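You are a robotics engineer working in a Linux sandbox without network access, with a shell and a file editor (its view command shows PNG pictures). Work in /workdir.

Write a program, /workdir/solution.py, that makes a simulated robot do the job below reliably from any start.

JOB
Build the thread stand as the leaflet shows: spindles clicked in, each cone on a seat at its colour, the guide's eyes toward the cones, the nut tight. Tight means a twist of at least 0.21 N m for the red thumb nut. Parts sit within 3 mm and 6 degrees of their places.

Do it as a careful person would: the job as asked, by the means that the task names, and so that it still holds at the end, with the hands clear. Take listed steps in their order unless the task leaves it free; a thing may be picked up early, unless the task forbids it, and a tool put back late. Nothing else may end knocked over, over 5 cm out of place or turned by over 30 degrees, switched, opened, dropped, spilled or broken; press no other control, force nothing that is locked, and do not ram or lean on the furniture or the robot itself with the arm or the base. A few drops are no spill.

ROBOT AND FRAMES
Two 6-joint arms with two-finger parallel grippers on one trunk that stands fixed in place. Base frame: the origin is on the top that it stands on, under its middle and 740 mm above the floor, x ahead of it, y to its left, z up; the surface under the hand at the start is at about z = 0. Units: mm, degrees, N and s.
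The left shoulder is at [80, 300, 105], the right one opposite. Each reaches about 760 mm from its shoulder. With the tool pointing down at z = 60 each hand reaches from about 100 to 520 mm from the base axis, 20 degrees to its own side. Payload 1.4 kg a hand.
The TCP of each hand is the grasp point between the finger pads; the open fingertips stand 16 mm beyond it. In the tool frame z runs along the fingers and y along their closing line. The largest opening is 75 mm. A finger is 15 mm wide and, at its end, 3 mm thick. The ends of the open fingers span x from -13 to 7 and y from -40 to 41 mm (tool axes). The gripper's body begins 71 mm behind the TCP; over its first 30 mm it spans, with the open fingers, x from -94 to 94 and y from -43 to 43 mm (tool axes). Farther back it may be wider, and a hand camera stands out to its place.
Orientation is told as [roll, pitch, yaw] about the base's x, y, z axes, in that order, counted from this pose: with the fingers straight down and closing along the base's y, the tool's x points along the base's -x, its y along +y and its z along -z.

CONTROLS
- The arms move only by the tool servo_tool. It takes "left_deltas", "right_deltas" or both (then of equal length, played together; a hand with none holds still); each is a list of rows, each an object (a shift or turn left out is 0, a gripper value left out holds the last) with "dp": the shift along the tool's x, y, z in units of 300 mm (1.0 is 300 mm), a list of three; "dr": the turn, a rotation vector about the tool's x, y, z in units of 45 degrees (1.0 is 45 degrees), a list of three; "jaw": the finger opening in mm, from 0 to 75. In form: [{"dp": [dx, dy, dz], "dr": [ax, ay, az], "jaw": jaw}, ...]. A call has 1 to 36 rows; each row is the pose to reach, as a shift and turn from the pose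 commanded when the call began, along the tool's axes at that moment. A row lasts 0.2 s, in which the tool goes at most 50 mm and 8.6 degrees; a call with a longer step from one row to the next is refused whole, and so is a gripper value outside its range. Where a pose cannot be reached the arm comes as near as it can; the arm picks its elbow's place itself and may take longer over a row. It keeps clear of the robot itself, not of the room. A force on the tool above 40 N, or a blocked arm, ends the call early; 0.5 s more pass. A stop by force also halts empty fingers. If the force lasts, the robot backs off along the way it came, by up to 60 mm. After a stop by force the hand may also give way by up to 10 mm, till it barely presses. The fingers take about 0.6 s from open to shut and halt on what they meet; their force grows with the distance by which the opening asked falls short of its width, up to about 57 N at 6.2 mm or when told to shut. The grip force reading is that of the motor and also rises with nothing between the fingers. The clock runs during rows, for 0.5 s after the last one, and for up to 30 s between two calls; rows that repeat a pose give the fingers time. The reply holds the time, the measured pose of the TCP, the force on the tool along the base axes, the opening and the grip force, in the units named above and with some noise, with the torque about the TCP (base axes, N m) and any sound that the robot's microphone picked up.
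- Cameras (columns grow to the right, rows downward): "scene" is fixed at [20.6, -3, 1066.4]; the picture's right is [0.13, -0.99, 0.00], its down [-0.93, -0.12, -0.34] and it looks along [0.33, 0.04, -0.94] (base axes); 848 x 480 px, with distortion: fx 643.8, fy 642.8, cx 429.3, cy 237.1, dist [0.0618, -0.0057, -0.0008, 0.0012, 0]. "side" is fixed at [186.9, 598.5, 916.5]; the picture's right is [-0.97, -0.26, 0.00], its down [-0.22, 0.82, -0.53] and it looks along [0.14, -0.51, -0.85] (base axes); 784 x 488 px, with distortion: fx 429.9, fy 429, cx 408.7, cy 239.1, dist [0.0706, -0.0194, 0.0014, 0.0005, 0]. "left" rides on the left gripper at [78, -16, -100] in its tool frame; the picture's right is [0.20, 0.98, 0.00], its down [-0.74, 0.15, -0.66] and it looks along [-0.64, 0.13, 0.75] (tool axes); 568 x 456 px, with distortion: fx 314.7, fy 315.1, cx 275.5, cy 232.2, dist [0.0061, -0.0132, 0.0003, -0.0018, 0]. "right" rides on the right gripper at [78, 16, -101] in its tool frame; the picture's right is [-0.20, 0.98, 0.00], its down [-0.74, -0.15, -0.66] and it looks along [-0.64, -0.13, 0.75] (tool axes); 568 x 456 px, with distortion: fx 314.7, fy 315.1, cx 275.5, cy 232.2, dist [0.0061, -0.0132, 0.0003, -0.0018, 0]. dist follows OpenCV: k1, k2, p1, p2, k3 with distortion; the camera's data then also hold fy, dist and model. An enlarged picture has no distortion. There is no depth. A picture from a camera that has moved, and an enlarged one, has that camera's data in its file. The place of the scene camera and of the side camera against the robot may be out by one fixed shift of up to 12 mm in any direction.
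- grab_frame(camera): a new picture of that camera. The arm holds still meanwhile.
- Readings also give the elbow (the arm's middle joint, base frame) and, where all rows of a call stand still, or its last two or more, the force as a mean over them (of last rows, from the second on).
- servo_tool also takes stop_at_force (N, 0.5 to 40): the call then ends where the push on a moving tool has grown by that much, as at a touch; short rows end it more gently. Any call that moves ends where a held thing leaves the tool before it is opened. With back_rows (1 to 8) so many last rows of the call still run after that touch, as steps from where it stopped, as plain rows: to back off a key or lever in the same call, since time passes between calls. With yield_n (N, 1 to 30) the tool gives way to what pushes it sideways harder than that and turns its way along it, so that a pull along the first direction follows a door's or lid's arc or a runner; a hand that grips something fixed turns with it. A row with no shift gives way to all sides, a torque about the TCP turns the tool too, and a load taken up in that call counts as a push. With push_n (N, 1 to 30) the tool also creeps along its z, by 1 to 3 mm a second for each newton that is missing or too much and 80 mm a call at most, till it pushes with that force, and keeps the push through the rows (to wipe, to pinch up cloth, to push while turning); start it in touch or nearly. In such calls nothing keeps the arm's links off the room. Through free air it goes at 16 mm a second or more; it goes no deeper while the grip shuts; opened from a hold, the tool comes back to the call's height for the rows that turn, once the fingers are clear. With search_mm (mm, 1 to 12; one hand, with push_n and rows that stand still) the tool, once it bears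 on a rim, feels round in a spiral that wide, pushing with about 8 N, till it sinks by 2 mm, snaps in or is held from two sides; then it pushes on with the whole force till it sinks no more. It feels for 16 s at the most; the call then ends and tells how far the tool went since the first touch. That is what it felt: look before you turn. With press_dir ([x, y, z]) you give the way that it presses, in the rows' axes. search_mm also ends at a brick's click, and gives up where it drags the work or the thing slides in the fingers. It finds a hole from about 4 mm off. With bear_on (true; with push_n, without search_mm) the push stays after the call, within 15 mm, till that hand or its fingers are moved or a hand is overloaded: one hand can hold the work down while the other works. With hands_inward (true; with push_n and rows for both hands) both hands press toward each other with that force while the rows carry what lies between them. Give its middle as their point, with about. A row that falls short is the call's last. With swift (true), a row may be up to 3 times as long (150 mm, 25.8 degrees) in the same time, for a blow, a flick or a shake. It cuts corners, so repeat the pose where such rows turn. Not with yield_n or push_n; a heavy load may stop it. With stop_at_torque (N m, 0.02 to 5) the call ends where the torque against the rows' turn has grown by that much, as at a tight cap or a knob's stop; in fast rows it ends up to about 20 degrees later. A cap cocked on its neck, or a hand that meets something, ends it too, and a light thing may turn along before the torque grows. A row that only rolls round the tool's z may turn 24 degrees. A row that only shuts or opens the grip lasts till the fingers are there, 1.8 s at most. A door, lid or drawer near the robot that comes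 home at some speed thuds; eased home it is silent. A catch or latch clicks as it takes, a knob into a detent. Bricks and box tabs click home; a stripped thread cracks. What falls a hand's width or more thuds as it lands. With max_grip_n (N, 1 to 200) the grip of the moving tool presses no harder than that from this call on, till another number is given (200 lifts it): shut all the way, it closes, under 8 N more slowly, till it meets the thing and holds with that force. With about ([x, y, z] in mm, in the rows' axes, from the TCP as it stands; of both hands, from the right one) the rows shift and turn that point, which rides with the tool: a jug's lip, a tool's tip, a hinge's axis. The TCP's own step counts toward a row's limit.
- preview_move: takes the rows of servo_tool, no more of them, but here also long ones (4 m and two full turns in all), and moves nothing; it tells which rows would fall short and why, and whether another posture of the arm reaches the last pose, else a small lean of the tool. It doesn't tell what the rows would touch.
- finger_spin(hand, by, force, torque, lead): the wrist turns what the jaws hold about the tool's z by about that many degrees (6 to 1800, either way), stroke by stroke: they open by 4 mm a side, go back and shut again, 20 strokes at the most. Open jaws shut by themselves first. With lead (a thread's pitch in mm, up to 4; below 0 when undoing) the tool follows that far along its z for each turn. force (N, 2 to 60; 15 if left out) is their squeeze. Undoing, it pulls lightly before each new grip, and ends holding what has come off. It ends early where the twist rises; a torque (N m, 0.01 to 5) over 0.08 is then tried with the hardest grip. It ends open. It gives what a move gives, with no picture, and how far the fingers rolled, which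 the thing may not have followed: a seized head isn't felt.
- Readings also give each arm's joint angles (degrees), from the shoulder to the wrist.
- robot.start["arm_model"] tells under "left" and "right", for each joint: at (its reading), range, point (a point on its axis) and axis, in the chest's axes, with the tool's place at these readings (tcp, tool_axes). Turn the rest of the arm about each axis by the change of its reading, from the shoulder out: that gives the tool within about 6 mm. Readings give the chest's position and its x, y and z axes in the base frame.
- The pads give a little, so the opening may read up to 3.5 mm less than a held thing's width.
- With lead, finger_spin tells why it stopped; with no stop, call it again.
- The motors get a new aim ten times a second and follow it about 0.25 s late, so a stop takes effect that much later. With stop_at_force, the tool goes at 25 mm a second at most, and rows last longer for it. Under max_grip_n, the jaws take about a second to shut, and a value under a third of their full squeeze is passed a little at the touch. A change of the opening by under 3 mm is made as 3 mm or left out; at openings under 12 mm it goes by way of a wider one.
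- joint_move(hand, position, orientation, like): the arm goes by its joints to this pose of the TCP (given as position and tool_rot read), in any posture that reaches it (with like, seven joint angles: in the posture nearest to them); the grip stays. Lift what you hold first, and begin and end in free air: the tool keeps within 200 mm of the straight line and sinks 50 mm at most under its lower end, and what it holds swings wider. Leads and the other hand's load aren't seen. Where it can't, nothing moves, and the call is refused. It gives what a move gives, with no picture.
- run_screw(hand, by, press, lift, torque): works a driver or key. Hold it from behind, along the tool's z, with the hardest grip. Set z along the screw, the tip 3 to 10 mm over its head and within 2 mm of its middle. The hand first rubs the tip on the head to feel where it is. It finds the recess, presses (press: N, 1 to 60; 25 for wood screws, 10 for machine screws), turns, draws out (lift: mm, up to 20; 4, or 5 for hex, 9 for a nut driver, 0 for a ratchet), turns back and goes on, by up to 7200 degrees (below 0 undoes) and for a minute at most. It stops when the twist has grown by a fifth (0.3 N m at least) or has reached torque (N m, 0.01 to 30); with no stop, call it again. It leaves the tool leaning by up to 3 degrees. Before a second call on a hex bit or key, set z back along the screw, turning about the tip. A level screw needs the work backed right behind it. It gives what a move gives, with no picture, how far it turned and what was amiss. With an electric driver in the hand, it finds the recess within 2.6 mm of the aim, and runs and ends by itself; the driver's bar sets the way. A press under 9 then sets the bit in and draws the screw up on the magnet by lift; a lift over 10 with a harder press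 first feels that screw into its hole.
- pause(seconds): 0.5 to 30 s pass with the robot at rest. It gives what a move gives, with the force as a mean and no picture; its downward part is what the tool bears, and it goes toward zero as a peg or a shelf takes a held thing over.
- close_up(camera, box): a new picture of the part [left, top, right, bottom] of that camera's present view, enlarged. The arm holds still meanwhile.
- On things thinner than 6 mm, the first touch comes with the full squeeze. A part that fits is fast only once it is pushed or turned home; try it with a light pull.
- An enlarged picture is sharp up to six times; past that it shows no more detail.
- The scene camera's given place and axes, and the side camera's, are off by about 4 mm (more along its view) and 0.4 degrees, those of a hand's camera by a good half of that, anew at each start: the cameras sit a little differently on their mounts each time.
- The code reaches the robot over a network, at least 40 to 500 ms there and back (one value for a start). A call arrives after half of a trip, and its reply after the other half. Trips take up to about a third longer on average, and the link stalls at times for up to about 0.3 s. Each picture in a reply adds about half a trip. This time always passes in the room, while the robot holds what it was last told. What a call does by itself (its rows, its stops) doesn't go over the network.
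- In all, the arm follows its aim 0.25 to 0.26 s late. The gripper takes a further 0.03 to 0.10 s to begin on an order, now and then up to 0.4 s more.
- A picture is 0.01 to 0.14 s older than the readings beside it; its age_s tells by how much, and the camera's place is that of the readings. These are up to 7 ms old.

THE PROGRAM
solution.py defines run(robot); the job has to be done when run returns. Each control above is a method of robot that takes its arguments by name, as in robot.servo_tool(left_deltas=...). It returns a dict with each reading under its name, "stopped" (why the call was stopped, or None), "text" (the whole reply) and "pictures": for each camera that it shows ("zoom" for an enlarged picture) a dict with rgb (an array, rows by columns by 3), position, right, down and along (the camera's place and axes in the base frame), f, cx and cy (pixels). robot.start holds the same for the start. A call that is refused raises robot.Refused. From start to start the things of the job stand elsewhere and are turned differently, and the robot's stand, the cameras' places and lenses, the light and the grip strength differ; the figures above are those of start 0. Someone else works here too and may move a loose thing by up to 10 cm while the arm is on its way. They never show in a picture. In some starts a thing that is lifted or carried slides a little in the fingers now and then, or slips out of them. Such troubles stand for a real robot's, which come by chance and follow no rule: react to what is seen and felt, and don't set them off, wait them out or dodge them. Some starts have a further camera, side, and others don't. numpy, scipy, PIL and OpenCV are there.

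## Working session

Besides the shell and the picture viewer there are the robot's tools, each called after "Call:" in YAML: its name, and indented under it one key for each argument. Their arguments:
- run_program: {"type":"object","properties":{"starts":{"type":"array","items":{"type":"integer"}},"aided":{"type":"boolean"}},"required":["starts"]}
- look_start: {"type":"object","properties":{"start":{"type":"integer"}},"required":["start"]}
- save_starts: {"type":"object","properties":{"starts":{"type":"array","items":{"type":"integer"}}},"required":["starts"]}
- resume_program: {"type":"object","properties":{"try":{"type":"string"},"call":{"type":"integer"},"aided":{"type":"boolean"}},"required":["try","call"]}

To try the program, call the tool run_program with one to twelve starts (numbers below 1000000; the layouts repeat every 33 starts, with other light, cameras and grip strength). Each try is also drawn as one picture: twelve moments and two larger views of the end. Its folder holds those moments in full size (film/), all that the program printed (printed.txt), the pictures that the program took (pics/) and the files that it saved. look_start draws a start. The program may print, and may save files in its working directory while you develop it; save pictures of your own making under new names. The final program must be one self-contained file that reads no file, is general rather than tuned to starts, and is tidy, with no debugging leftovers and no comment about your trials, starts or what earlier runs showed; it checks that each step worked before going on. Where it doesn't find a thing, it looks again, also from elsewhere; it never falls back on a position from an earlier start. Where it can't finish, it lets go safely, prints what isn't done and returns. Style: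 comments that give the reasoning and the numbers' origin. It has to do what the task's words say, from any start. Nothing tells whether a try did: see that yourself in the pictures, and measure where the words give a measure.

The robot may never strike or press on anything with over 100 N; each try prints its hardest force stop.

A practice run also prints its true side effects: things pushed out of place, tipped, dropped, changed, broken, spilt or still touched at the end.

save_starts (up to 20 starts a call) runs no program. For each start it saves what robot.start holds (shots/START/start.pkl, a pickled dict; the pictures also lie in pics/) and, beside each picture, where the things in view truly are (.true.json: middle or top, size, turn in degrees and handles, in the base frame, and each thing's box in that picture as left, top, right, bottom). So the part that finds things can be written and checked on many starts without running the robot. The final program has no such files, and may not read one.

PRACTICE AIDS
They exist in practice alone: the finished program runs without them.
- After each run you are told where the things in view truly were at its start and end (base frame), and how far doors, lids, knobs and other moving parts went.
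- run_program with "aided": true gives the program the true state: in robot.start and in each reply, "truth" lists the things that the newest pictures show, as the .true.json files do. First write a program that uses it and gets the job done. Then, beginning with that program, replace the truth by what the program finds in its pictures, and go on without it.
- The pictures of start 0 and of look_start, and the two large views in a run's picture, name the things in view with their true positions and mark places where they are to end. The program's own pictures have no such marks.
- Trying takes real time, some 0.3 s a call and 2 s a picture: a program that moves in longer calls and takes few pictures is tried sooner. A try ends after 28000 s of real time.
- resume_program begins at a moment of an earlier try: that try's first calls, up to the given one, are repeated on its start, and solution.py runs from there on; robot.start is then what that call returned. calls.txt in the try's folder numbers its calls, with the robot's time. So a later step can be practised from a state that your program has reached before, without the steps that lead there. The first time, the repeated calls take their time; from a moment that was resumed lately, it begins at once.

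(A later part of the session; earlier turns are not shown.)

```bash
cd /workdir; for s in 40 41 43 49; do echo == $s; grep -E "PLAN|TROUBLE|STATE" runs/029_start$s/notes.txt | tail -22 | cut -c1-200; done
```

```text
== 40
[323] STATE seat clock 700
[323] PLAN seat 1.89 [('right', 25, 10)]
[347] STATE seat clock 748
[347] PLAN seat 1.79 [('right', 25, 10)]
[369] STATE seat clock 793
[369] PLAN seat 1.76 [('right', 25, 10)]
[395] STATE seat clock 845
[395] PLAN black cone 0.01 [('right', 40, 25)]
[417] STATE black cone clock 890
[417] PLAN purple cone 0.50 [('right', 40, 35)]
[441] STATE purple cone clock 938
[441] PLAN yellow cone 0.10 [('right', 40, 25)]
[461] STATE yellow cone clock 978
[461] PLAN pink cone 0.35 [('left', 40, 35)]
[484] STATE pink cone clock 1027
[484] PLAN teal cone 0.07 [('left', 40, 25)]
[508] STATE teal cone clock 1073
[508] PLAN mast 0.94 [('right', 14, 30)]
[541] STATE mast clock 1139
[541] PLAN relay bar 12.20 inf [] None
[541] PLAN bar 12.20 [('left', 20, 25), ('right', 12, 90)]
[545] TROUBLE the bar is not where it was , line 2398, in fit_part
== 41
[406] PLAN pink cone 0.01 [('right', 40, 25)]
[432] STATE pink cone clock 827
[432] PLAN yellow cone 0.01 [('right', 40, 25)]
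[457] STATE yellow cone clock 867
[457] PLAN purple cone 0.35 [('left', 40, 35)]
[483] STATE purple cone clock 913
[483] PLAN black cone 0.36 [('left', 40, 35)]
[505] STATE black cone clock 950
[505] PLAN mast 1.82 [('right', 14, 40)]
[542] STATE mast clock 1019
[542] PLAN relay bar 12.58 3.54 ['left'] [270. -30.]
[545] TROUBLE the bar is not where it was site)
[572] PLAN relay bar inf inf [] None
[572] TROUBLE no grip takes the bar to its place Traceback (most recent call last):
[572] PLAN relay bar inf inf [] None
[572] TROUBLE no grip takes the bar to its place Traceback (most recent call last):
[572] PLAN relay bar inf inf [] None
[572] TROUBLE no grip takes the bar to its place Traceback (most recent call last):
[572] PLAN relay bar inf inf [] None
[572] TROUBLE no grip takes the bar to its place Traceback (most recent call last):
[572] PLAN relay bar inf inf [] None
[572] TROUBLE no grip takes the bar to its place Traceback (most recent call last):
== 43
[413] STATE black cone clock 924
[413] PLAN purple cone 0.06 [('left', 40, 25)]
[437] STATE purple cone clock 970
[437] PLAN yellow cone 0.40 [('left', 40, 25)]
[458] STATE yellow cone clock 1011
[458] PLAN pink cone 0.05 [('left', 40, 25)]
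[479] STATE pink cone clock 1054
[479] PLAN teal cone 0.60 [('left', 40, 25)]
[501] STATE teal cone clock 1104
[501] PLAN mast 0.76 [('right', 14, 30)]
[534] STATE mast clock 1165
[534] PLAN relay bar 13.86 13.20 ['left'] [ 240. -120.]
[534] PLAN bar 13.86 [('left', 20, 15), ('right', 12, 90)]
[594] STATE bar clock 1311
[594] PLAN nut 2.07 [('left', 30, 26)]
[629] STATE nut clock 1389
[748] TROUBLE the nut does not run down the stud Traceback (most recent call last):
[827] TROUBLE the nut does not run down the stud Traceback (most recent call last):
[906] TROUBLE the nut does not run down the stud Traceback (most recent call last):
[985] TROUBLE the nut does not run down the stud Traceback (most recent call last):
[1064] TROUBLE the nut does not run down the stud Traceback (most recent call last):
[1143] TROUBLE the nut does not run down the stud Traceback (most recent call last):
== 49
[437] STATE purple cone clock 822
[437] PLAN black cone 0.08 [('right', 40, 25)]
[462] STATE black cone clock 868
[462] PLAN relay teal cone inf 0.10 ['left'] [150.  60.]
[477] PLAN teal cone 0.08 [('right', 40, 25)]
[502] TROUBLE the teal cone is not in its place Traceback (most recent call last):
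[524] PLAN teal cone 0.60 [('right', 40, 35)]
[547] STATE teal cone clock 1035
[547] PLAN mast 0.88 [('right', 14, 30)]
[580] STATE mast clock 1094
[580] PLAN relay bar inf inf [] None
[580] TROUBLE no grip takes the bar to its place Traceback (most recent call last):
[580] PLAN relay bar inf inf [] None
[580] TROUBLE no grip takes the bar to its place Traceback (most recent call last):
[580] PLAN relay bar inf inf [] None
[580] TROUBLE no grip takes the bar to its place Traceback (most recent call last):
[580] PLAN relay bar inf inf [] None
[580] TROUBLE no grip takes the bar to its place Traceback (most recent call last):
[580] PLAN relay bar inf inf [] None
[580] TROUBLE no grip takes the bar to its place Traceback (most recent call last):
[580] PLAN relay bar inf inf [] None
[580] TROUBLE no grip takes the bar to its place Traceback (most recent call last):
```

```bash
cd /workdir; cat src/65_planning.py src/90_job.py src/88_mending.py
```

```text
# ----------------------------------------------------------------------------------------------
# Planning. A grip is the tool's pose in the part's frame, and a stance is an arm with a grip at
# one place. Costs weigh strain, closeness and risk: about 2 is easy.
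# ----------------------------------------------------------------------------------------------
Kind = collections.namedtuple("Kind", "grips turns force")
Move = collections.namedtuple("Move", "arm grip meeting")
Plan = collections.namedtuple("Plan", "cost moves")
NO_PLAN = Plan(np.inf, [])
GAPE = 17  # the fingers open this much wider than the part
AWKWARD = 9  # above this cost it is worth changing the grip on the way


class Grip:
    """A grip's cost, pose and width. roll is how the part will move as the fingers shut, and
    fallen tells a grip that is meant for a part that has fallen over."""

    def __init__(self, cost, pose, width, roll=KEYED[0], fallen=False):
        self.cost, self.pose, self.width, self.roll, self.fallen = cost, pose, width, roll, fallen

    def turned(self, spin):
        return Grip(self.cost, spin @ self.pose, self.width, self.roll)


def upright_grip(height, tilt, pad=0.0):
    """The part's axis passes between the pads at this height, pad mm beyond the TCP."""
    return shift(0, 0, height) @ tool_turn(0, tilt * DEG) @ shift(0, 0, -pad)


def tip_grip(tilt, height=0.0):
    """For low parts: the fingertips' lowest corner stays at least 2 mm above the underside."""
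    return upright_grip(max(height, 2 + 6 * np.cos(tilt * DEG) + 6.5 * abs(np.sin(tilt * DEG))), tilt, 9)


def resting(shape, tilt):
    """The shape's pose on the table when it is tipped by so many degrees about its y axis."""
    T = turn(1, tilt * DEG)
    return shift(-UP * apply(T, shape.corners)[:, 2].min()) @ T


# How each part can come to rest on the table, as tilts that follow from its outline.
RESTS = {BASE: (0,), SEAT: (0, 122), NUT: (0, 180, 90), CONE: (0, 94.2), SPINDLE: (92.8,), MAST: (90,), BAR: (0,)}


def fallen_grips(shape, heights, width):
    """Grips from above, at heights along the axis of a part that has fallen over."""
    rests = [resting(shape, tilt) for tilt in RESTS[shape] if tilt]
    return [Grip(1 + abs(t - 10) / 25, inv(rest) @ shift(x, 0, 0) @ flip @ tip_grip(t, z), width, fallen=True)
            for rest in rests for x, _, z in apply(rest, np.outer(heights, UP))
            for t in (10, 30, -15, -32) for flip in END_FOR_END]


def bar_grips(places, sides, width, depth, leans=(0,)):
    """At places between the eyes, from the sides at these angles. At the end of its reach a hand
    may lean across the bar; shutting then rolls the bar up onto an edge."""
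    grips = []
    for t, x, side, flip, lean in itertools.product((10, 25, -15, 35, 41), places, sides, END_FOR_END, leans):
        frame = shift(x, 0, 5.8) @ turn(0, side * DEG)
        roll = shift(UP * (width + GAPE) / 2 * abs(np.sin(lean * DEG))) @ turn(0, lean * DEG)
        grips.append(Grip(abs(t - 10) / 30 + abs(x) / 60 + abs(lean) / 5,
                          frame @ flip @ shift(0, 0, -depth / 2) @ tip_grip(t), width, frame @ roll @ inv(frame)))
    return grips


# The wrist cannot point the tool straight down above z = 180, so tall work needs a tilt. At 10
# degrees the wrist lies over the TCP, which suits a hard push; at 45 the camera would meet the bar.
# A low grip on a spindle leaves its top to the other hand. The mast is taken as low as the
# gripper's body allows, so that the camera sees its foot. Cones and seats are hollow, so they get
# a light grip.
KINDS = {
    SPINDLE: Kind([Grip(abs(t - 10) / 15, upright_grip(78, t), 10) for t in (10, 20, 0, 30, 40, 50, 60)]
                  + [Grip(5, upright_grip(38, t), 10) for t in (35, 50, 65)]
                  + fallen_grips(SPINDLE, (35, 65), 10), ROUND, 60),
    SEAT: Kind([Grip(abs(t - 10) / 25, upright_grip(20, t, 6), 25) for t in (10, 20, 0, 30, 40, -15, -30, 55, -42)]
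               + fallen_grips(SEAT, (2,), 54), ROUND, 25),
    CONE: Kind([Grip(abs(t - 25) / 30, upright_grip(72, t, 4), 40) for t in (25, 15, 35, 45, 0, 55, -15, -30)]
               + fallen_grips(CONE, (30,), 45) + fallen_grips(CONE, (66,), 41), ROUND, 18),
    MAST: Kind([Grip(abs(t - 20) / 20, upright_grip(max(MAST_TOP - 67 / np.cos(t * DEG), 100), t, 5), 14)
                for t in (20, 10, 30, 40, 0, 50, 60)] + fallen_grips(MAST, (55, 105), 14), SQUARE, 60),
    BAR: Kind(bar_grips((-20, 20), (0, 180), 20, 12, (0, -10, 10, -15, 15))
              + bar_grips((-108, -34, 34, 108), (90, -90), 12, 20), KEYED, 60),
    NUT: Kind([Grip(abs(t - 20) / 40, shift(0, 0, 2) @ tip_grip(t), 30) for t in (26, 32, 38, 43, 10, -15)]
              + fallen_grips(NUT, (10,), 30), ROUND, 40),
}


def strain(q, least=3):
    """A straight wrist is the most exact, and postures near a limit leave no room to correct."""
    slack = joint_room(q).min(-1)
    return np.where(slack > least, ((q[..., 4] / 0.7) ** 2 + (q[..., 5] / 1.8) ** 2).mean(-1)
                    + np.maximum(10 - slack, 0) / 7, np.inf)


def stance(cell, arm, width, tools, rise, around, press=0):
    """Of several tool poses, the one that is best to come to, to press down from with so many N,
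    and to rise from by so many mm: its cost and its index."""
    q = arm.joints_for(np.stack([tools @ shift(0, 0, -40), tools @ shift(0, 0, -20), tools,
                                 shift(UP * rise / 2) @ tools, shift(UP * rise) @ tools], 1))
    lowest = apply(tools, hand_shape(width + GAPE).corners)[..., 2].min(1)
    # A grip that has been made is a little off the planned one, so it gets some grace.
    costs = np.where(lowest > 0.5, strain(q, 1 if arm.held else 3), np.inf) + cell.random.uniform(0, cell.whim, len(tools))
    best = (np.inf, None)
    for k in np.argsort(costs):
        if costs[k] >= best[0]:
            break
        gaps = [*cell.room(arm, q[k, :3], width + GAPE, around), *cell.room(arm, q[k, 3:], width, around)]
        if press:
            gaps += list(arm.own_room(arm.bear(tools[k], tools[k, :3, 3], -press * UP)[None], width))
        cost = costs[k] + (max(15 - min(gaps), 0) / 6) ** 2
        if min(gaps) > 2.5 and cost < best[0]:
            best = (cost, k)
    return best


def stances(cell, part, T, rise, around, choices=None, taking=False):
    """For each arm and grip that can have the part at T: the cost, and how the grip is turned
    about the part's axis. Choices are pairs of an arm and a grip."""
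    kind, found = KINDS[part.shape], {}
    if choices is None:
        fallen = lean_of(T) > 45 * DEG and part.shape is not BAR
        choices = itertools.product(cell.arms, [grip for grip in kind.grips if grip.fallen == fallen])
    for arm, grip in choices:
        tools = T @ kind.turns @ (grip.roll @ grip.pose if taking else grip.pose)
        cost, k = stance(cell, arm, grip.width, tools, rise, around, 30 * (part.shape is SPINDLE and not taking))
        if cost < np.inf:
            found[arm, grip] = (cost + grip.cost / 2, kind.turns[k])
    return found


def present_grip(arm):
    """The grip as it truly is. It costs more with each attempt that has failed."""
    return Grip(4 * arm.cell.whim, inv(arm.in_hand), round(arm.hold) + 1)


def outset(cell, part, around):
    """The stances from which the part's way can begin."""
    for arm in cell.arms:
        if arm.held is part:
            return {(arm, present_grip(arm)): (0, KEYED[0])}
    return stances(cell, part, part.T, 30, around, taking=True)


@functools.lru_cache(None)
def hand_gaps(shape, giver, give, take):
    """For each turn of the second grip about the part's axis, the gap between the two hands as
    one comes and the other goes."""
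    def hand(arm, grip, tools):
        return [Thing("hand", hand_shape(grip.width + GAPE * gaping), tools) for gaping in (0, 1)] + [
            Thing("camera", CAMERA_CASE, tools @ arm.mount)]

    taker, turns = giver.cell.other(giver), KINDS[shape].turns
    return np.min([clearance(hand(taker, take, turns @ take.pose @ shift(0, 0, -coming)),
                             hand(giver, give, give.pose @ shift(0, 0, -going)))
                   for coming, going in ((0, 0), (30, 0), (0, 30))], 0)


def in_both_hands(cell, part, arms, grips, apart):
    """Poses in the air at which both arms reach the part, the easiest first, each with its cost,
    the second grip's turn and the arms' postures as they draw back. Such poses are rare, so the
    best tenth of a random lot is scattered anew, twice."""
    count, low, high = 3000, (200, -220, 200), (500, 220, 420)
    spins = cell.random.choice(np.flatnonzero(apart > 4), count)
    poses = np.tile(np.eye(4), (count, 1, 1))
    poses[:, :3, :3] = Rotation.from_quat(cell.random.normal(size=(count, 4))).as_matrix()
    poses[:, :3, 3] = cell.random.uniform(low, high, (count, 3))
    for scatter in (0.3, 0.2, 0):
        tools = [poses @ grips[0].pose, poses @ KINDS[part.shape].turns[spins] @ grips[1].pose]
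        ways = np.array([arm.joints_for(np.stack([T @ shift(0, 0, -back) for back in (0, 40, 80)], 1))
                         for arm, T in zip(arms, tools)])
        costs = strain(ways, -90 if scatter else 3).sum(0) + np.maximum(20 - apart[spins], 0) / 4
        for T in tools:
            # The part's weight tends to swing it round between the pads.
            levers = apply(poses, [(part.shape.low + part.shape.high) / 2])[:, 0] - T[:, :3, 3]
            costs += (np.einsum("ni,ni->n", np.cross(levers, UP), T[:, :3, 1]) / 60) ** 2
        if scatter:
            keep = np.argsort(costs)[:count // 10].repeat(10)
            poses, spins = poses[keep], spins[keep]
            poses[:, :3, :3] = Rotation.from_rotvec(cell.random.normal(0, scatter, (count, 3))).as_matrix() @ poses[:, :3, :3]
            poses[:, :3, 3] = np.clip(cell.random.normal(poses[:, :3, 3], 160 * scatter), low, high)
    return [(costs[k], poses[k], spins[k], ways[:, k]) for k in np.argsort(costs)[:np.isfinite(costs).sum()]]


@functools.lru_cache(None)
def meeting(part, giver, give, take):
    """Where in the air an arm can pass the part to the other: the cost, the part's pose, and the
    turn of the second grip about the part's axis."""
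    cell = giver.cell
    arms, grips, around = (giver, cell.other(giver)), (give, take), cell.standing(part)
    apart = hand_gaps(part.shape, giver, give, take)
    for cost, T, spin, ways in in_both_hands(cell, part, arms, grips, apart)[:120:3]:
        bodies = [arm.body(way[0], grip.width + GAPE) for arm, way, grip in zip(arms, ways, grips)]
        gaps = [*clearance([part.at(T[None])], around + cell.fixtures + bodies[0][3:] + bodies[1][3:]) - 15]
        needed = min(apart[spin] - 2, 15)
        for arm, way, grip, body in zip(arms, ways, grips, bodies[::-1]):
            # Neither arm may cut off the other's way to its parking place.
            for postures, things in ((way, around), (np.linspace(way[2], arm.parked(), 10), [part.at(T)])):
                if min(gaps) > needed:
                    gaps += list(cell.room(arm, postures, grip.width + GAPE, things + body))
        if min(gaps) > needed:
            return cost, T, KINDS[part.shape].turns[spin]
    return np.inf, None, None


def chains(cell, part, starts, ends):
    """Lists of arms and grips, with their least costs, that lead from a stance at a start to one
    at an end. If no one grip does that well, the part changes hands once or twice."""
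    def cheapest(options):
        ranked = sorted(options, key=lambda option: options[option][0])
        return [option for arm in cell.arms for option in [each for each in ranked if each[0] is arm][:24]]

    found = [(starts[option][0] + ends[option][0], [option]) for option in starts if option in ends]
    if all(cost > AWKWARD for cost, _ in found):
        for first, last in itertools.product(cheapest(starts), cheapest(ends)):
            cost = starts[first][0] + ends[last][0] + 3
            if first[0] is last[0]:
                found += [(cost + 3 + grip.cost, [first, (cell.other(first[0]), grip), last])
                          for grip in KINDS[part.shape].grips if grip.cost < 1.3]
            else:
                found.append((cost, [first, last]))
    return sorted(found, key=lambda entry: entry[0])


def best_plan(cell, part, starts, ends, longest=3):
    """The cheapest plan with so many grips at the most."""
    best, searches = NO_PLAN, 0
    for cost, chain in chains(cell, part, starts, ends):
        if cost >= best.cost or searches > 200:
            break
        passes = [(giver, give, take) for (giver, give), (_, take) in zip(chain, chain[1:])]
        if len(chain) > longest or not all(hand_gaps(part.shape, *each).max() > 4 for each in passes):
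            continue
        spin = starts[chain[0]][1]
        moves = [Move(chain[0][0], chain[0][1].turned(spin), None)]
        for giver, give, take in passes:
            more, T, further = meeting(part, giver, give, take)
            cost, searches = cost + more / 2, searches + 1
            if cost >= best.cost:
                break
            moves.append(Move(cell.other(giver), take.turned(spin @ further), T @ inv(spin)))
            spin = spin @ further
        else:
            best = Plan(cost, moves)
    return best


def plan(cell, part, goal, rise, around=None, longest=3):
    """The best way to take the part to a goal pose that is entered from rise mm above."""
    around = cell.standing(part) if around is None else around
    starts = outset(cell, part, around)
    best = best_plan(cell, part, starts, stances(cell, part, goal, rise, around, starts), 1)
    if best.cost > AWKWARD and longest > 1:
        ends = stances(cell, part, goal, rise, around) | stances(cell, part, goal, rise, around, starts)
        best = best_plan(cell, part, starts, ends, longest)
    return best


def free_spots(cell, part, around):
    """Poses on the table with room round them, those within easy reach first."""
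    spots = np.array([(x, y, 0.0) for x in range(150, 520, 30) for y in range(-540, 541, 30)])
    around = [*around, *cell.fixtures[1:], *(link for arm in cell.arms for link in arm.body()[-2:])]
    gaps = np.min([thing.shape.gap(apply(inv(thing.T), spots + 10 * UP)) for thing in around], 0)
    reaches = np.array([np.linalg.norm(spots - arm.foot[:3, 3], axis=1) for arm in cell.arms])
    costs = (np.abs(reaches - 330).min(0) + np.abs(reaches - 330).mean(0)) / 100 - np.minimum(gaps, 120) / 40
    chosen = []
    for spot in spots[np.argsort(costs)]:
        if all(np.linalg.norm(spot - other) > 55 for other in chosen):
            poses = shift(spot) @ (yaws(45) if part.shape is BAR else KEYED)
            poses = poses[clearance([part.at(poses)], around) > 25]
            chosen += [spot] * bool(len(poses))
            yield from poses


def plan_relay(cell, part, goal, rise, later=None):
    """A way to a spot on the table from which one grip takes the part on to its goal, once things
    stand as they will later. Returns the cost of both, the plan for the first and the spot."""
    around = cell.standing(part)
    later = around if later is None else later
    starts, ends = outset(cell, part, around), stances(cell, part, goal, rise, later)
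    best = (np.inf, NO_PLAN, None)
    if starts and ends and 0 in RESTS[part.shape]:
        for tried, T in enumerate(itertools.islice(free_spots(cell, part, around + later), 120)):
            onward = best_plan(cell, part, stances(cell, part, T, 30, later, ends, True), ends, 1).cost
            if onward < best[0]:
                there = stances(cell, part, T, 30, around) | stances(cell, part, T, 30, around, starts)
                first = best_plan(cell, part, starts, there, 2)
                if first.cost + onward < best[0]:
                    best = (first.cost + onward, first, T)
            if tried >= 8 and best[0] < np.inf:
                break
    return best


def best_spin(cell, arm, goal, rise):
    """A round or square part may arrive spun about its own axis, as suits the arm best. The grip
    is a little off the planned one, so it gets 3 mm of grace."""
    part = arm.held
    for _, spin in stances(cell, part, shift(3 * UP) @ goal, rise - 3, cell.standing(), [(arm, present_grip(arm))]).values():
        return spin
    raise Trouble(f"the {arm.name} hand cannot bring the {part.name} there")


# ----------------------------------------------------------------------------------------------
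# The job, in the leaflet's order.
# ----------------------------------------------------------------------------------------------
KIT = {BASE: 1, SPINDLE: 5, SEAT: 5, CONE: 5, MAST: 1, BAR: 1, NUT: 1, LEAFLET: 1}


def get_ready(cell):
    """Calibrates the arms and finds all things. Returns the colours of the five places."""
    rise_from_start(cell)
    base, rack = first_look(cell)
    guess, sightings = base.T, {arm: [] for arm in cell.arms}
    cell.things = [base]
    # Till the survey, the hands keep above the cones, and higher still while they may be 3 cm off.
    mast_room = Thing("rack", Shape([box((-170, 170), (-55, 55), (0, 205))]), rack.T)
    cell.unknown = [canopy(125, True), mast_room]
    calibrate(cell, base, sightings, guess, 4, (240, 450), (30, 88))
    cell.unknown = [canopy(105, True), mast_room]
    calibrate(cell, base, sightings, guess, 5, (180, 330), (25, 88))
    views = []
    for _ in range(3):
        views += look_over(cell, *WORK_AREA, 2)
        things = find_all(cell, views)
        missing = collections.Counter(KIT) - collections.Counter(thing.shape for thing in things)
        note("found", len(views), things)
        if not missing:
            cell.things, cell.unknown = things, []
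            colours = read_marks(cell, views)
            if colours:
                return colours
    raise Trouble("some parts are not to be seen")


def of_shape(cell, shape):
    return [thing for thing in cell.things if thing.shape is shape]


def leaflet_steps(cell, colours):
    """Each step is a list of places, each with the parts that may go there. The heights follow
    from the parts' sizes: holes and socket end 6.5 mm above the table, a seat rests on a
    spindle's collar, and the 12 mm bar on the mast's shoulder."""
    base, (mast,) = cell.things[0], of_shape(cell, MAST)
    spindle_top = 6.5 + SPINDLE.high[2]
    cones = {thing.name: thing for thing in of_shape(cell, CONE)}
    return {
        "spindles": [(Site(base, shift(*hole, 6.5), PIN), of_shape(cell, SPINDLE)) for hole in HOLES],
        "seats": [(Site(base, shift(*hole, 21), spindle_top - 21), of_shape(cell, SEAT)) for hole in HOLES],
        "cones": [(Site(base, shift(*hole, 25), spindle_top - 25), [cones[f"{colour} cone"]])
                  for hole, colour in zip(HOLES, colours)],
        "mast": [(Site(base, shift(*SOCKET, 6.5), SOCKET_TOP - 6.5), [mast])],
        "bar": [(Site(mast, shift(0, 0, SHOULDER), MAST_TOP - SHOULDER), of_shape(cell, BAR))],
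        "nut": [(Site(mast, shift(0, 0, SHOULDER + 12), MAST_TOP - SHOULDER - 12), of_shape(cell, NUT))],
    }


def stage_nut(cell, steps):
    """A nut that the finished stand would put out of reach is moved while it can be."""
    finished, poses = [], {cell.things[0]: cell.things[0].T}
    for site, parts in itertools.chain(*list(steps.values())[2:]):
        poses[parts[0]] = poses[site.target] @ site.pose
        finished.append(parts[0].at(poses[parts[0]]))
    *finished, goal = finished
    later = finished + [thing for thing in cell.things if thing.shape not in KINDS]
    (site, (nut,)), = steps["nut"]
    cost = plan(cell, nut, goal.T, rise_for(nut, site), later, 1).cost
    if cost > AWKWARD:
        better, first, spot = plan_relay(cell, nut, goal.T, rise_for(nut, site), later)
        note("PLAN stage nut", cost, better, spot if spot is None else spot[:2, 3])
        if better < cost + 2:
            set_down(cell, take_up(cell, nut, first.moves), spot)


def fetch(cell, part, site):
    """Gets a part into a grip that suits its site, if need be by way of the table or the other
    hand. Returns the arm that has it."""
    goal, rise = site.target.T @ site.pose, rise_for(part, site)
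    meeting.cache_clear()
    best = plan(cell, part, goal, rise)
    if best.cost > AWKWARD:
        cost, first, spot = plan_relay(cell, part, goal, rise)
        note("PLAN relay", part.name, best.cost, cost, [move.arm.name for move in first.moves], spot if spot is None else spot[:2, 3])
        if cost + 2 < best.cost:
            set_down(cell, take_up(cell, part, first.moves), spot)
            best = plan(cell, part, goal, rise)
    if not best.moves:
        raise Trouble(f"no grip takes the {part.name} to its place")
    note("PLAN", part.name, best.cost, [(move.arm.name, move.grip.width, round(np.arccos(-move.grip.pose[2, 2]) / DEG)) for move in best.moves])
    return take_up(cell, part, best.moves)


def next_choice(cell, places):
    """The part and the place to do next. The places farthest from the robot come first, so that
    the hand need not reach over finished work, and what is hard to take waits till it has room.
    But the spindle beside the mast stays hard to take, so it gets the first choice of holes."""
    mast, = of_shape(cell, MAST)
    options = sorted(((k, part) for k, (_, parts) in enumerate(places) for part in parts if not part.site),
                     key=lambda option: -np.linalg.norm((cell.things[0].T @ places[option[0]][0].pose)[:2, 3]))
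    beside = [(k, part) for k, part in options if part.shape is SPINDLE and np.linalg.norm((part.T - mast.T)[:2, 3]) < 55]
    for choices in (beside, options) if options[1:] else ():
        best = (AWKWARD, None)
        for k, part in choices[:15]:
            site = places[k][0]
            cost = plan(cell, part, site.target.T @ site.pose, rise_for(part, site), longest=1).cost
            if cost < best[0]:
                best = (cost, (k, part))
            if cost < 3.5:
                break
        if best[1]:
            return best[1]
    return options[0]


def fit_part(cell, part, site):
    """Fetches and fits a part, mending what goes wrong."""
    for attempt in range(6):
        try:
            cell.whim = attempt / 2
            if not part.site:
                install(cell, fetch(cell, part, site), site)
                checkpoint(cell, part.name)
            if part.shape is NUT:
                screw_down(cell, part, *of_shape(cell, BAR))
            return
        except Trouble as trouble:
            print(f"Trouble with the {part.name}: {trouble}")
            note("TROUBLE", trouble, traceback.format_exc()[-600:])
            recover(cell, trouble, part, site)
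        finally:
            cell.whim = 0
    raise Trouble(f"the {part.name} could not be fitted")


def build(cell, steps, undone):
    for name, places in steps.items():
        if name in undone:
            if name not in ("bar", "nut"):
                stage_nut(cell, steps)
            places = [(site, parts) for site, parts in places
                      if not any(part.site and np.allclose(part.site.pose[:3, 3], site.pose[:3, 3]) for part in parts)]
            while places:
                k, part = next_choice(cell, places)
                fit_part(cell, part, places.pop(k)[0])
            undone.remove(name)


def run(robot):
    cell, undone = Cell(robot), ["spindles", "seats", "cones", "mast", "bar", "nut"]
    try:
        build(cell, leaflet_steps(cell, get_ready(cell)), undone)
        print("The thread stand is built.")
    except Trouble as trouble:
        print(f"Giving up, as {trouble}. Not done: {', '.join(undone)}.")
    stand_down(cell)


# ----------------------------------------------------------------------------------------------
# Mending: finding again what has been moved or dropped.
# ----------------------------------------------------------------------------------------------
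STEEL = "white grey black"
SHOWS = {BASE: "white", SEAT: "grey", NUT: "red", SPINDLE: STEEL, MAST: STEEL, BAR: "black"}


def find_again(survey, thing, known, likely):
    """The best match for a thing, at one of the likely poses or in any way that it can lie."""
    tints, found = SHOWS.get(thing.shape, thing.name.split()[0]), []
    for T in likely:
        match = thing.at(T)
        if survey.confirm(match, known, (4,)) > 0.55 and match.seen > 40:
            return match
    for tilt in RESTS[thing.shape]:
        upright = tilt in (0, 180) and thing.shape in (SEAT, NUT, CONE)
        poses = (KEYED if upright else yaws(6 if thing.size() < 150 else 3, 360 if tilt else 180)) @ resting(thing.shape, tilt)
        variants = {BAR: bar_rolls(0, -90), BASE: END_FOR_END}.get(thing.shape, KEYED)
        found.append(survey.find(thing.name, thing.shape, tints,
                                 shift(7 * UP * (thing.shape is BAR)) @ poses, known, variants))
    return max(filter(None, found), key=lambda match: match.merit, default=None)


def refind(cell, thing, likely):
    """Looks for a thing round its last place, then all over the table."""
    riders = [other for other in cell.things if other.site] if thing.shape is BASE else []
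    known, views = cell.standing(thing, *riders), []
    here, span = thing.middle()[:2], 130 + thing.size() / 2
    cell.things.remove(thing) if thing.shape is not BASE else None
    cell.unknown = [Thing("somewhere", Shape([box((-span, span), (-span, span), (0, 105))]), shift(*here, 0))]
    try:
        for area in ((here - span, here + span), TABLE):
            views += look_over(cell, *area, 3)
            found = find_again(Survey(views, cell.tables, *area), thing, known, likely) if views else None
            if found:
                break
        else:
            raise Trouble(f"the {thing.name} is nowhere to be seen")
    finally:
        cell.unknown = []
        cell.things.append(thing) if thing.shape is not BASE else None
    note("REFOUND", views[:4], [found], twist_between(thing.T, found.T)[3:])
    thing.T, thing.site = found.T, None
    for rider in sorted(riders, key=lambda rider: rider.site.target is not thing):
        rider.T = rider.site.target.T @ rider.site.pose


def back_off(cell, arm):
    """Gets a hand out of whatever it touches: a loaded one upward, an empty one along its axis."""
    if arm.held:
        if clearance([arm.held.at(arm.held.T[None])], cell.standing() + cell.fixtures)[0] < 20:
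            lift(cell, arm, 20)
    elif cell.room(arm, arm.q[None])[0] < 15:
        arm.jaws(min(arm.gape() + GAPE, 75))
        T = arm.tcp()
        arm.glide(T @ shift(0, 0, -free_length(arm, T, -T[:3, 2], 50)), 10)


def recover(cell, trouble, part, site):
    for arm in cell.arms:
        back_off(cell, arm)
    if isinstance(trouble, Lost) and trouble.thing in cell.standing():
        for arm in cell.arms:
            if not arm.held:
                arm.jaws(75)
        # A part that slips may drop back to where it was, or on into its place.
        refind(cell, trouble.thing, [part.home, site.target.T @ site.pose] if trouble.thing is part else [])


def stand_down(cell):
    """Puts down what the hands hold, and takes them out of the way."""
    for arm in cell.arms:
        with contextlib.suppress(Trouble):
            back_off(cell, arm)
        for T in itertools.islice(free_spots(cell, arm.held, cell.standing()), 40) if arm.held else ():
            for tilt in RESTS[arm.held.shape] if arm.held else ():
                with contextlib.suppress(Trouble):
                    if arm.held:
                        set_down(cell, arm, T @ resting(arm.held.shape, tilt))
    for arm in cell.arms + cell.arms:
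        with contextlib.suppress(Trouble):
            cell.park(arm)
```

```bash
cd /workdir; cat src/70_handling.py src/80_fitting.py src/85_nut.py
```

```text
# ----------------------------------------------------------------------------------------------
# Handling. The hand comes and goes along its own axis, which keeps the part in its camera's view,
# and it lifts and lowers straight up and down.
# ----------------------------------------------------------------------------------------------
def free_length(arm, T, way, longest):
    """How far, up to longest mm, the tool can go from T along a direction."""
    lengths = np.arange(0, longest + 1, 5)
    poses = np.array([shift(way * length) @ T for length in lengths])
    blocked = np.flatnonzero(joint_room(arm.joints_for(poses)) < 2)
    return lengths[max(blocked[0] - 1, 0)] if len(blocked) else lengths[-1]


def clear_of(part, T):
    """How far back along its axis the tool must be for even shut fingers to clear the part."""
    backs = np.arange(10, 130, 5)
    hands = Thing("hand", hand_shape(0), np.array([T @ shift(0, 0, -back) for back in backs]))
    return backs[np.argmax(clearance([hands], [part]) > 8)]


def loose_in_hand(part, tool):
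    """Between flat pads a part can slide and swing, but hardly leave their plane."""
    lever = np.eye(6)
    lever[3:, :3] = np.cross(np.eye(3), part.T[:3, 3] - tool[:3, 3]).T
    return lever @ spread(tool, (0.7, 2, 1), (2, 0.8, 2)) @ lever.T


def landmark(cell, target, *without):
    """A target as a fit may move it, and the other things. The mast has play in its socket. The
    base lies flat, and the spindles that have clicked in are one with it."""
    if target.shape is MAST:
        return target.at(target.T, spread(target.T, (1, 1, 1.5), (2, 2, 1))), cell.standing(target, *without)
    fast = [thing for thing in cell.standing(*without) if thing.shape is SPINDLE and thing.site]
    shape = Assembly([(BASE, KEYED[0]), *((SPINDLE, thing.site.pose) for thing in fast)])
    return (Thing(target.name, shape, target.T, spread(target.T, (0.3, 0.3, 0.5), (2.5, 2.5, 1.5))),
            cell.standing(target, *fast, *without))


def seek_in_hand(views, arm, part, reach, others):
    """The part may have slid between the pads, by up to so many mm and degrees."""
    step = min(200 / part.size(), 2)
    ticks = np.arange(-(reach // step), reach // step + 1) * step
    sweep(views, part, inv(arm.in_hand) @ turn(1, ticks * DEG) @ arm.in_hand, reach, 1 + (reach > 15), others,
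          arm.tcp()[:3, [0, 2]].T)


def inspect(cell, arm, part, reach):
    """Measures a part that the hand is about to take, with that hand's camera."""
    view = cell.view(arm, part.middle(), min(0.8 * part.size(), 200) + 2 * reach + 20)
    seen, others, giver = part.at(part.T), cell.standing(part), cell.other(arm)
    if giver.held is part:
        seek_in_hand([view], giver, seen, reach, others)
        sweep([view], seen, KEYED, 4, 1, others, across_sight(view, part.middle()))
        seen.cov = loose_in_hand(seen, giver.tcp()) + spread(seen.T, [0.3] * 3, [2] * 3)
    else:
        sweep([view], seen, KEYED, reach, 1.5, others)
        # Its height is free by 1.5 mm, to take up what the arm's model misses here.
        seen.cov = spread(np.eye(4), (0.4, 0.4, 3), (5, 5, 1.5))
    fit([view], [seen], 2.5, others, {seen: seen.T if giver.held is part else part.T})
    note("inspect", [view], [seen], twist_between(part.T, seen.T))
    if seen.support < 0.55 or seen.seen < 25:
        if giver.held is part and reach < 25:
            return inspect(cell, arm, part, 25)
        raise Lost(part, "is not where it was")
    part.T = seen.T
    if giver.held is part:
        giver.in_hand = inv(giver.tcp()) @ part.T


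def take_hold(cell, arm, part, grip):
    """Comes up to the part, looking as it comes, and shuts the fingers on it."""
    G = grip.roll @ grip.pose
    T = part.T @ G
    near = clear_of(part, T)
    far = free_length(arm, T, -T[:3, 2], near + 40)
    cell.travel(arm, arm.joints_for(T @ shift(0, 0, -far)), grip.width + GAPE)
    inspect(cell, arm, part, 12)
    if far > near + 10:
        arm.glide(part.T @ G @ shift(0, 0, -near))
        inspect(cell, arm, part, 4)
    T = part.T @ G
    arm.glide(T, 12)
    arm.settle(T, 1.0)
    note("at grip", twist_between(T, arm.tcp()))
    arm.jaws(0, 6, max_grip_n=KINDS[part.shape].force)
    note("shut", arm.gape(), arm.reading("gripper_force"), twist_between(T, arm.tcp()))
    # The pads give, so the opening may read 3.5 mm under the part's width.
    if not grip.width - 5 < arm.gape() < grip.width + 3:
        arm.jaws(grip.width + GAPE)
        arm.glide(T @ shift(0, 0, -far))
        raise Lost(part, "was missed by the fingers")
    # Shutting squares the part between the pads, so only a miss within their plane remains.
    miss = twist_between(np.eye(4), inv(arm.tcp()) @ T) * (0, 1, 0, 1, 0, 1)
    arm.held, arm.in_hand, arm.hold = part, nudged(np.eye(4), miss) @ inv(grip.pose), arm.gape()
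    part.home = part.T if cell.other(arm).held is not part else part.home


def lift(cell, arm, least):
    """Straight up by so many mm, or more till the held part is free of what it stood in."""
    heights = np.arange(least, 130, 5)
    poses = np.array([shift(UP * height) @ arm.held.T for height in heights])
    height = heights[np.argmax(clearance([arm.held.at(poses)], cell.standing()) > 8)]
    arm.glide(shift(UP * free_length(arm, arm.tcp(), UP, height)) @ arm.tcp(), 12)
    note("lifted", arm.gape(), arm.reading("contact_force"))


def draw_back(arm, part):
    T = arm.tcp()
    arm.glide(T @ shift(0, 0, -free_length(arm, T, -T[:3, 2], clear_of(part, T) + 15)), 15)


def let_go(cell, arm):
    """Takes the strain out of the arm, so that it does not spring, then opens and draws back."""
    part = arm.held
    arm.ramp([arm.q])
    arm.jaws(arm.gape() + GAPE)
    arm.held = None
    draw_back(arm, part)


def hand_over(cell, part, move):
    """The other arm brings the part to the meeting, and this move's arm takes it there."""
    giver = cell.other(move.arm)
    cell.travel(giver, giver.joints_for(move.meeting @ inv(giver.in_hand)))
    take_hold(cell, move.arm, part, move.grip)
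    let_go(cell, giver)
    cell.park(giver)


def take_up(cell, part, moves):
    """Follows a plan till the part is in its last grip. Returns the arm that has it."""
    if moves[0].arm.held is not part:
        cell.park(cell.other(moves[0].arm))
        take_hold(cell, moves[0].arm, part, moves[0].grip)
        lift(cell, moves[0].arm, 50)
    for move in moves[1:]:
        cell.park(move.arm)
        hand_over(cell, part, move)
    return moves[-1].arm


def watch(cell, arm, goal, depth):
    """Brings the other arm's camera to see the held part enter its goal, from the side of this
    arm's camera. It leaves this arm room to go down and to draw back."""
    watcher, point, down = cell.other(arm), goal[:3, 3] + UP * depth, goal @ inv(arm.in_hand)
    ahead = arm.joints_for(np.array([down @ shift(0, 0, -back) for back in (0, 35, 70)]))
    sight = (arm.tcp() @ arm.lens_mount())[:3, 3] - point
    postures = cell.outlooks(watcher, point, (200, 520), (12, 50))
    across = (watcher.frames(postures)[-1] @ watcher.lens_mount())[:, :3, 3] - point
    alike = np.abs(unit(across[:, :2]) @ unit(sight[:2]))
    costs = 4 * alike ** 2 + np.linalg.norm(across, axis=1) / 100
    points = point + np.array(list(itertools.product((-12, 12), (-12, 12), (2, 25))))
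    blockers = [*cell.standing(), *arm.body()]
    with cell.avoiding([part for q in ahead[joint_room(ahead) > 0] for part in arm.body(q, 60)[:6]]):
        return [watcher] if cell.go_and_look(watcher, postures, points, blockers, costs, 1.0) else []


def sight_work(cell, eyes, target, point, width, search):
    """Measures the held part and its target in the same pictures. Their distance from each other
    is then exact, whatever the arms' models miss. Returns the target as the first eye has it."""
    arm, (seen, others) = eyes[0], landmark(cell, target)
    part, tool = arm.held.at(arm.held.T), arm.tcp()
    views = [cell.view(eye, point, width) for eye in eyes]
    seek_in_hand(views, arm, part, search, [seen, *others])
    part.cov = loose_in_hand(part, tool)
    for view in views[1:]:
        # The two arms' models differ by a mm or two, so the second camera is set by what both see.
        view.camera.cov = spread(view.camera.T, [0.15] * 3, [1.5] * 3)
    priors = {t: t.T for t in (part, seen, *(view.camera for view in views))}
    align(views, [part, seen], point, 5, others)
    fit(views, [part, seen], 1.8, others, priors)
    note("work", views, [part, seen], twist_between(tool @ arm.in_hand, part.T), twist_between(target.T, seen.T))
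    if min(part.support, seen.support) < 0.6 and search < 25:
        return sight_work(cell, eyes, target, point, 260, 25)
    if seen.support < 0.55:
        raise Lost(cell.things[0], "is not where it was")
    if part.support < 0.55:
        raise Trouble(f"the {part.name} does not show clearly in the fingers")
    arm.held.T, arm.in_hand = part.T, inv(tool) @ part.T
    return seen


# ----------------------------------------------------------------------------------------------
# Fitting. A site is a part's final pose in its target's frame, and how deep it goes in.
# ----------------------------------------------------------------------------------------------
Site = collections.namedtuple("Site", "target pose depth")


def tool_for(arm, goal, height):
    """The tool's pose that has the held part so high over its goal."""
    return shift(UP * height) @ goal @ inv(arm.in_hand)


def offset(arm, goal):
    return arm.held.T[:3, 3] - goal[:3, 3]


def push(arm, goal, force, height=None):
    """Presses on the held part's foot with a force (N) while it stands upright over its goal."""
    height = offset(arm, goal)[2] if height is None else height
    arm.ramp([arm.bear(tool_for(arm, goal, height), goal[:3, 3] + UP * height, force)])


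def line_up(cell, eyes, site, widths, within):
    """Brings the part to hang 4 mm over its site. Returns its goal as the carrying arm has it."""
    arm = eyes[0]
    for look, width in enumerate(widths):
        mouth = apply(site.target.T @ site.pose, UP * site.depth)
        seen = sight_work(cell, eyes, site.target, (mouth + arm.held.middle()) / 2 if look == 0 else mouth + 12 * UP,
                          width, 10 if look == 0 else 3)
        goal = seen.T @ site.pose
        T = tool_for(arm, goal, site.depth + 4)
        if look == 0:
            arm.glide(T, 10)
        arm.settle(T, within, arm.in_hand[:3, 3])
        note("lined up", twist_between(T @ arm.in_hand, arm.held.T))
    return goal


def enter(arm, goal, rim, deep=5.0, wiggle=0.0):
    """Lowers the part some mm past a rim. If it lands on the rim, it is drawn toward the middle
    under a light push, harder each time and turning some degrees to and fro, till it drops in."""
    arm.glide(tool_for(arm, goal, rim - deep), 3)
    for step in range(9):
        off = offset(arm, goal)
        note("enter", off - UP * rim, arm.reading("contact_force"))
        if off[2] < rim - deep / 2:
            return
        down = 2 + 0.5 * step
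        push(arm, goal @ turn(2, wiggle * DEG * (-1) ** step),
             -down * (UP + min(0.2 * step, 1.2) * unit(off * (1, 1, 0))), off[2] - 1)
    raise Trouble(f"the {arm.held.name} does not go in")


def lower(arm, goal):
    """Slides the part down to its goal, 20 mm at a time, and presses it there lightly."""
    while offset(arm, goal)[2] > 4:
        before = offset(arm, goal)[2]
        arm.glide(tool_for(arm, goal, max(before - 20, 0)), 7)
        note("lower", offset(arm, goal), arm.reading("contact_force"))
        if offset(arm, goal)[2] > before - 2:
            break
    push(arm, goal, -4 * UP)
    note("down", twist_between(goal, arm.held.T), arm.reading("contact_force"))


def click_home(arm, goal):
    """Pushes harder step by step till the click is heard; push fits take up to 25 N."""
    clicks = arm.cell.clicks
    with contextlib.suppress(Stopped):
        for force in range(10, 38, 4):
            if arm.cell.clicks == clicks:
                push(arm, goal, -force * UP, 1)
                note("press", force, twist_between(goal, arm.held.T), arm.reading("contact_force"))
    push(arm, goal, -2 * UP, 0)


def measure(cell, arm, part, site):
    """By how many mm a part that has been let go sits too high, as this arm's camera sees it."""
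    target, others = landmark(cell, site.target, part)
    goal = target.T @ site.pose
    view = cell.view(arm, apply(goal, UP * min(part.shape.high[2] / 2, 40)), 260 if site.target.shape is BASE else 110)
    seen = part.at(goal)
    align([view], [target], goal[:3, 3], 5, [*others, seen])
    fit([view], [target], 2, [*others, seen])
    goal = target.T @ site.pose
    seen.T = shift(UP * (site.depth / 2 - 1)) @ goal
    turns = turn(2, np.arange(-10, 11) * DEG) if part.shape is BAR else KEYED
    sweep([view], seen, turns, site.depth / 2 + 1, 0.5, [*others, target], [UP])
    # What it sits in or on keeps it from straying sideways.
    seen.cov = spread(seen.T, (1.5, 1.5, 3 if part.shape in (MAST, BAR) else 0.01), (0.4, 0.4, 3))
    fit([view], [seen], 2, [*others, target])
    note("measure", [view], [seen, target], twist_between(goal, seen.T))
    if target.support < 0.5 and target.seen > 0:
        raise Lost(cell.things[0], "is not where it was")
    if seen.support < 0.5:
        raise Lost(part, "is not in its place")
    return seen.T[2, 3] - goal[2, 3]


def rise_for(part, site):
    """How high over its site the part comes in."""
    return site.depth + (8 if part.shape is NUT else 15)


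def install(cell, arm, site):
    """Puts the held part into its site, lets go of it and checks that it sits there."""
    part, clicks = arm.held, cell.clicks
    spun = site._replace(pose=site.pose @ best_spin(cell, arm, site.target.T @ site.pose, rise_for(part, site)))
    goal = site.target.T @ spun.pose
    cell.travel(arm, arm.joints_for(tool_for(arm, goal, rise_for(part, site))))
    # Cones and seats have 3 mm to spare over a spindle's point. The rest need a second camera,
    # and so does a hand so tilted that its own camera misses the base.
    close = part.shape not in (SEAT, CONE)
    blind = lean_of(arm.tcp() @ TOOL_DOWN) > 42 * DEG
    eyes = [arm] + (watch(cell, arm, goal, site.depth) if close or blind else [])
    goal = line_up(cell, eyes, spun, (150, 90) if close else (260,), 0.5 if close else 1.0)
    if part.shape is NUT:
        # The nut slides 9 mm down the stud before the thread takes it.
        enter(arm, goal, site.depth, 9, 10)
        for angle in (10, -10):
            push(arm, goal @ turn(2, angle * DEG), -4 * UP, 6)
    else:
        enter(arm, goal, site.depth, 5 if close else 10, 1.5 * close)
        if part.shape is BAR:
            arm.glide(tool_for(arm, goal, 14), 5)
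            enter(arm, goal, 11, 5, 2)
        (click_home if part.shape is SPINDLE else lower)(arm, goal)
    let_go(cell, arm)
    part.T = site.target.T @ site.pose
    if part.shape is not NUT:
        too_high = measure(cell, arm, part, site)
        part.T = shift(too_high * UP) @ part.T
        if too_high > 2:
            raise Trouble(f"the {part.name} sits {too_high:.0f} mm too high")
    if part.shape is SPINDLE and cell.clicks == clicks:
        raise Trouble("the spindle has not clicked in")
    part.site = site
    cell.park(cell.other(arm))


def set_down(cell, arm, goal):
    """Stands the held part on the table."""
    part = arm.held
    goal = goal @ best_spin(cell, arm, goal, 25)
    cell.travel(arm, arm.joints_for(tool_for(arm, goal, 25)))
    lower(arm, goal)
    let_go(cell, arm)
    part.T = level(*part.T[:2, 3], 0, yaw_of(part.T))


# ----------------------------------------------------------------------------------------------
# The nut. No wrist can point straight down at that height, so the tilted hand swings round the
# stud, stroke by stroke. The thread is right-handed, with a pitch of 1 mm.
# ----------------------------------------------------------------------------------------------
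TIGHT = 0.21 + 0.14  # N m: the job's twist, and a margin for what the joints' friction hides
AJAR = 44  # the opening that clears the nut's corners on the way back


def stroke_span(cell, arm, grip, nut):
    """The widest span of headings (degrees, low to high) through which a grip can turn the nut."""
    headings = np.arange(0, 360, 5)
    q = arm.joints_for(np.stack([nut.T @ shift(0, 0, h) @ turn(2, headings * DEG) @ grip.pose for h in (1, 9)], 1))
    free = joint_room(q).min(1) > 4
    if free.any():
        free[free] = cell.room(arm, q[free, 0], AJAR, cell.standing(nut)) > 2.5
    # Two rounds, as a span may pass zero.
    runs = [list(run) for is_free, run in itertools.groupby(range(2 * len(free)), lambda k: free[k % len(free)])
            if is_free]
    widest = max(runs, key=len, default=[0])
    # Strokes of over 90 degrees would save little.
    spare = max(5 * (widest[-1] - widest[0]) - 90, 0) / 2
    return 5 * widest[0] + spare, 5 * widest[-1] - spare


def sight_nut(view, nut, bar, others):
    """Measures the bar, which may have turned in its play, and then the nut on the stud above it.
    Returns both as seen."""
    seen_bar, seen_nut = bar.at(bar.T), nut.at(nut.T)
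    sweep([view], seen_bar, turn(2, np.arange(-12, 12.1) * DEG), 4, 1, [*others, seen_nut])
    seen_bar.cov = spread(seen_bar.T, (0.3, 0.3, 3), (2, 2, 1.5))
    fit([view], [seen_bar], 2, [*others, seen_nut])
    seen_nut.T = seen_bar.T @ shift(0, 0, 12 + 7)
    sweep([view], seen_nut, KEYED, 9, 0.5, [*others, seen_bar], [UP])
    seen_nut.cov = spread(seen_nut.T, (1, 1, 0.01), (0.4, 0.4, 3))
    fit([view], [seen_nut], 2, [*others, seen_bar])
    note("nut", [view], [seen_nut, seen_bar], apply(inv(seen_bar.T), seen_nut.T[:3, 3]) - 12 * UP)
    if seen_bar.support < 0.5:
        raise Trouble("the bar does not show clearly")
    if seen_nut.support < 0.5:
        raise Lost(nut, "is not on the stud")
    return seen_nut, seen_bar


class Strokes:
    """An arm's strokes round the stud. Headings are in degrees and fall as the nut goes down."""

    def __init__(self, cell, nut, bar):
        self.cell, self.nut, self.bar = cell, nut, bar
        self.goal = nut.T = nut.site.target.T @ nut.site.pose
        self.height = self.askew = 7.0
        spans = [(*stroke_span(cell, arm, grip, nut), arm, grip)
                 for arm in cell.arms for grip in KINDS[NUT].grips if grip.cost < 1]
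        self.low, self.high, self.arm, self.grip = max(
            spans, key=lambda span: span[1] - span[0] - np.linalg.norm(span[2].tcp()[:3, 3] - nut.T[:3, 3]) / 30
            + cell.random.uniform(0, 20 * cell.whim))
        if self.high - self.low < 20:
            raise Trouble("no hand has room to turn the nut")
        self.middle = (self.low + self.high) / 2
        note("strokes", self.arm.name, self.low, self.high, self.arm.joints_for(self.tool(self.high)) / DEG)

    def tool(self, heading):
        return self.goal @ shift(0, 0, self.height + 1) @ turn(2, np.multiply(heading, DEG)) @ self.grip.pose

    def heading(self):
        return self.middle + yaw_of(self.grip.pose @ inv(self.tool(self.middle)) @ self.arm.tcp() @ inv(self.grip.pose)) / DEG

    def come(self):
        arm, T = self.arm, self.tool(self.middle)
        self.cell.park(self.cell.other(arm))
        self.cell.travel(arm, arm.joints_for(T @ shift(0, 0, -free_length(arm, T, -T[:3, 2], 40))), AJAR)
        arm.glide(T, 12)

    def swing(self, heading, jaw, step=8.0, wait=1, **options):
        """Returns the twist (N m) with which the hand then turns the nut down."""
        start = self.heading()
        headings = np.linspace(start, heading, int(abs(heading - start) / step) + 2)[1:]
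        self.arm.follow(self.arm.joints_for(self.tool(headings)), jaw, wait, **options)
        lever = self.goal[:3, 3] + 10 * UP - self.arm.tcp()[:3, 3]
        twist = self.arm.reading("wrist_torque") - np.cross(lever, self.arm.reading("contact_force")) / 1000
        note("swing", self.heading(), jaw, float(twist[2]), self.arm.reading("wrist_torque"), self.arm.reading("contact_force"),
             self.arm.gape(), twist_between(self.tool(self.heading()), self.arm.tcp()))
        return twist[2]

    def look(self):
        """With the fingers open: measures the nut's height, the stud's place and the bar's turn."""
        cell = self.cell
        view = cell.view(self.arm, self.goal[:3, 3], 150)
        self.nut.T = shift(UP * self.height) @ self.goal
        nut, bar = sight_nut(view, self.nut, self.bar, cell.standing(self.nut, self.bar))
        self.bar.T, self.height = bar.T, max(apply(inv(bar.T), nut.T[:3, 3])[2] - 12, 0)
        self.goal = level(*(nut.T[:3, 3] - UP * self.height), yaw_of(self.goal))
        self.askew = wrap(yaw_of(bar.T) - yaw_of(cell.things[0].T)) / DEG

    def run_down(self):
        """Quick strokes till the nut is nearly down or the twist rises. Returns the free twist."""
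        twists, span = [], self.high - self.low
        for _ in range(15):
            self.swing(self.middle, AJAR)
            self.look()
            if self.height < 0.5:
                return np.median(twists) if twists else 0.1
            for _ in range(int(np.clip((self.height - 0.3) * 360 / span, 1, 900 / span))):
                self.swing(self.high, AJAR)
                try:
                    twists.append(self.swing(self.low, 0, max_grip_n=40, stop_at_torque=0.3))
                except Stopped:
                    break
                self.height = max(self.height - span / 400, 0)
        raise Trouble("the nut does not run down the stud")

    def tighten(self, free):
        """Turns on by 8 degrees at a time, till the twist is high enough."""
        for _ in range(int(600 / (self.high - self.low)) + 1):
            self.swing(self.high, AJAR)
            self.arm.jaws(0, 6, max_grip_n=60)
            for heading in np.arange(self.high - 8, self.low - 1, -8):
                if self.swing(heading, 0, 3, 0) - free >= TIGHT:
                    return
        raise Trouble("the nut does not get tight")

    def square_up(self):
        """Turning the nut drags the mast and the bar round by their play, 4 or 5 degrees each.
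        They are turned back with a grip that is too light to undo the nut."""
        for _ in range(5):
            self.arm.ramp([self.arm.q])
            self.arm.jaws(AJAR)
            self.look()
            if abs(self.askew + 2) < 1.5:
                return
            self.arm.jaws(0, 8, max_grip_n=10)
            self.swing(self.heading() - self.askew - 2, 0, 1.5, 0)
        raise Trouble("the bar stands askew")


def screw_down(cell, nut, bar):
    strokes = Strokes(cell, nut, bar)
    strokes.come()
    strokes.tighten(strokes.run_down())
    strokes.square_up()
    if strokes.height > 1.5:
        raise Trouble("the nut is stuck above the bar")
    draw_back(strokes.arm, nut)
```

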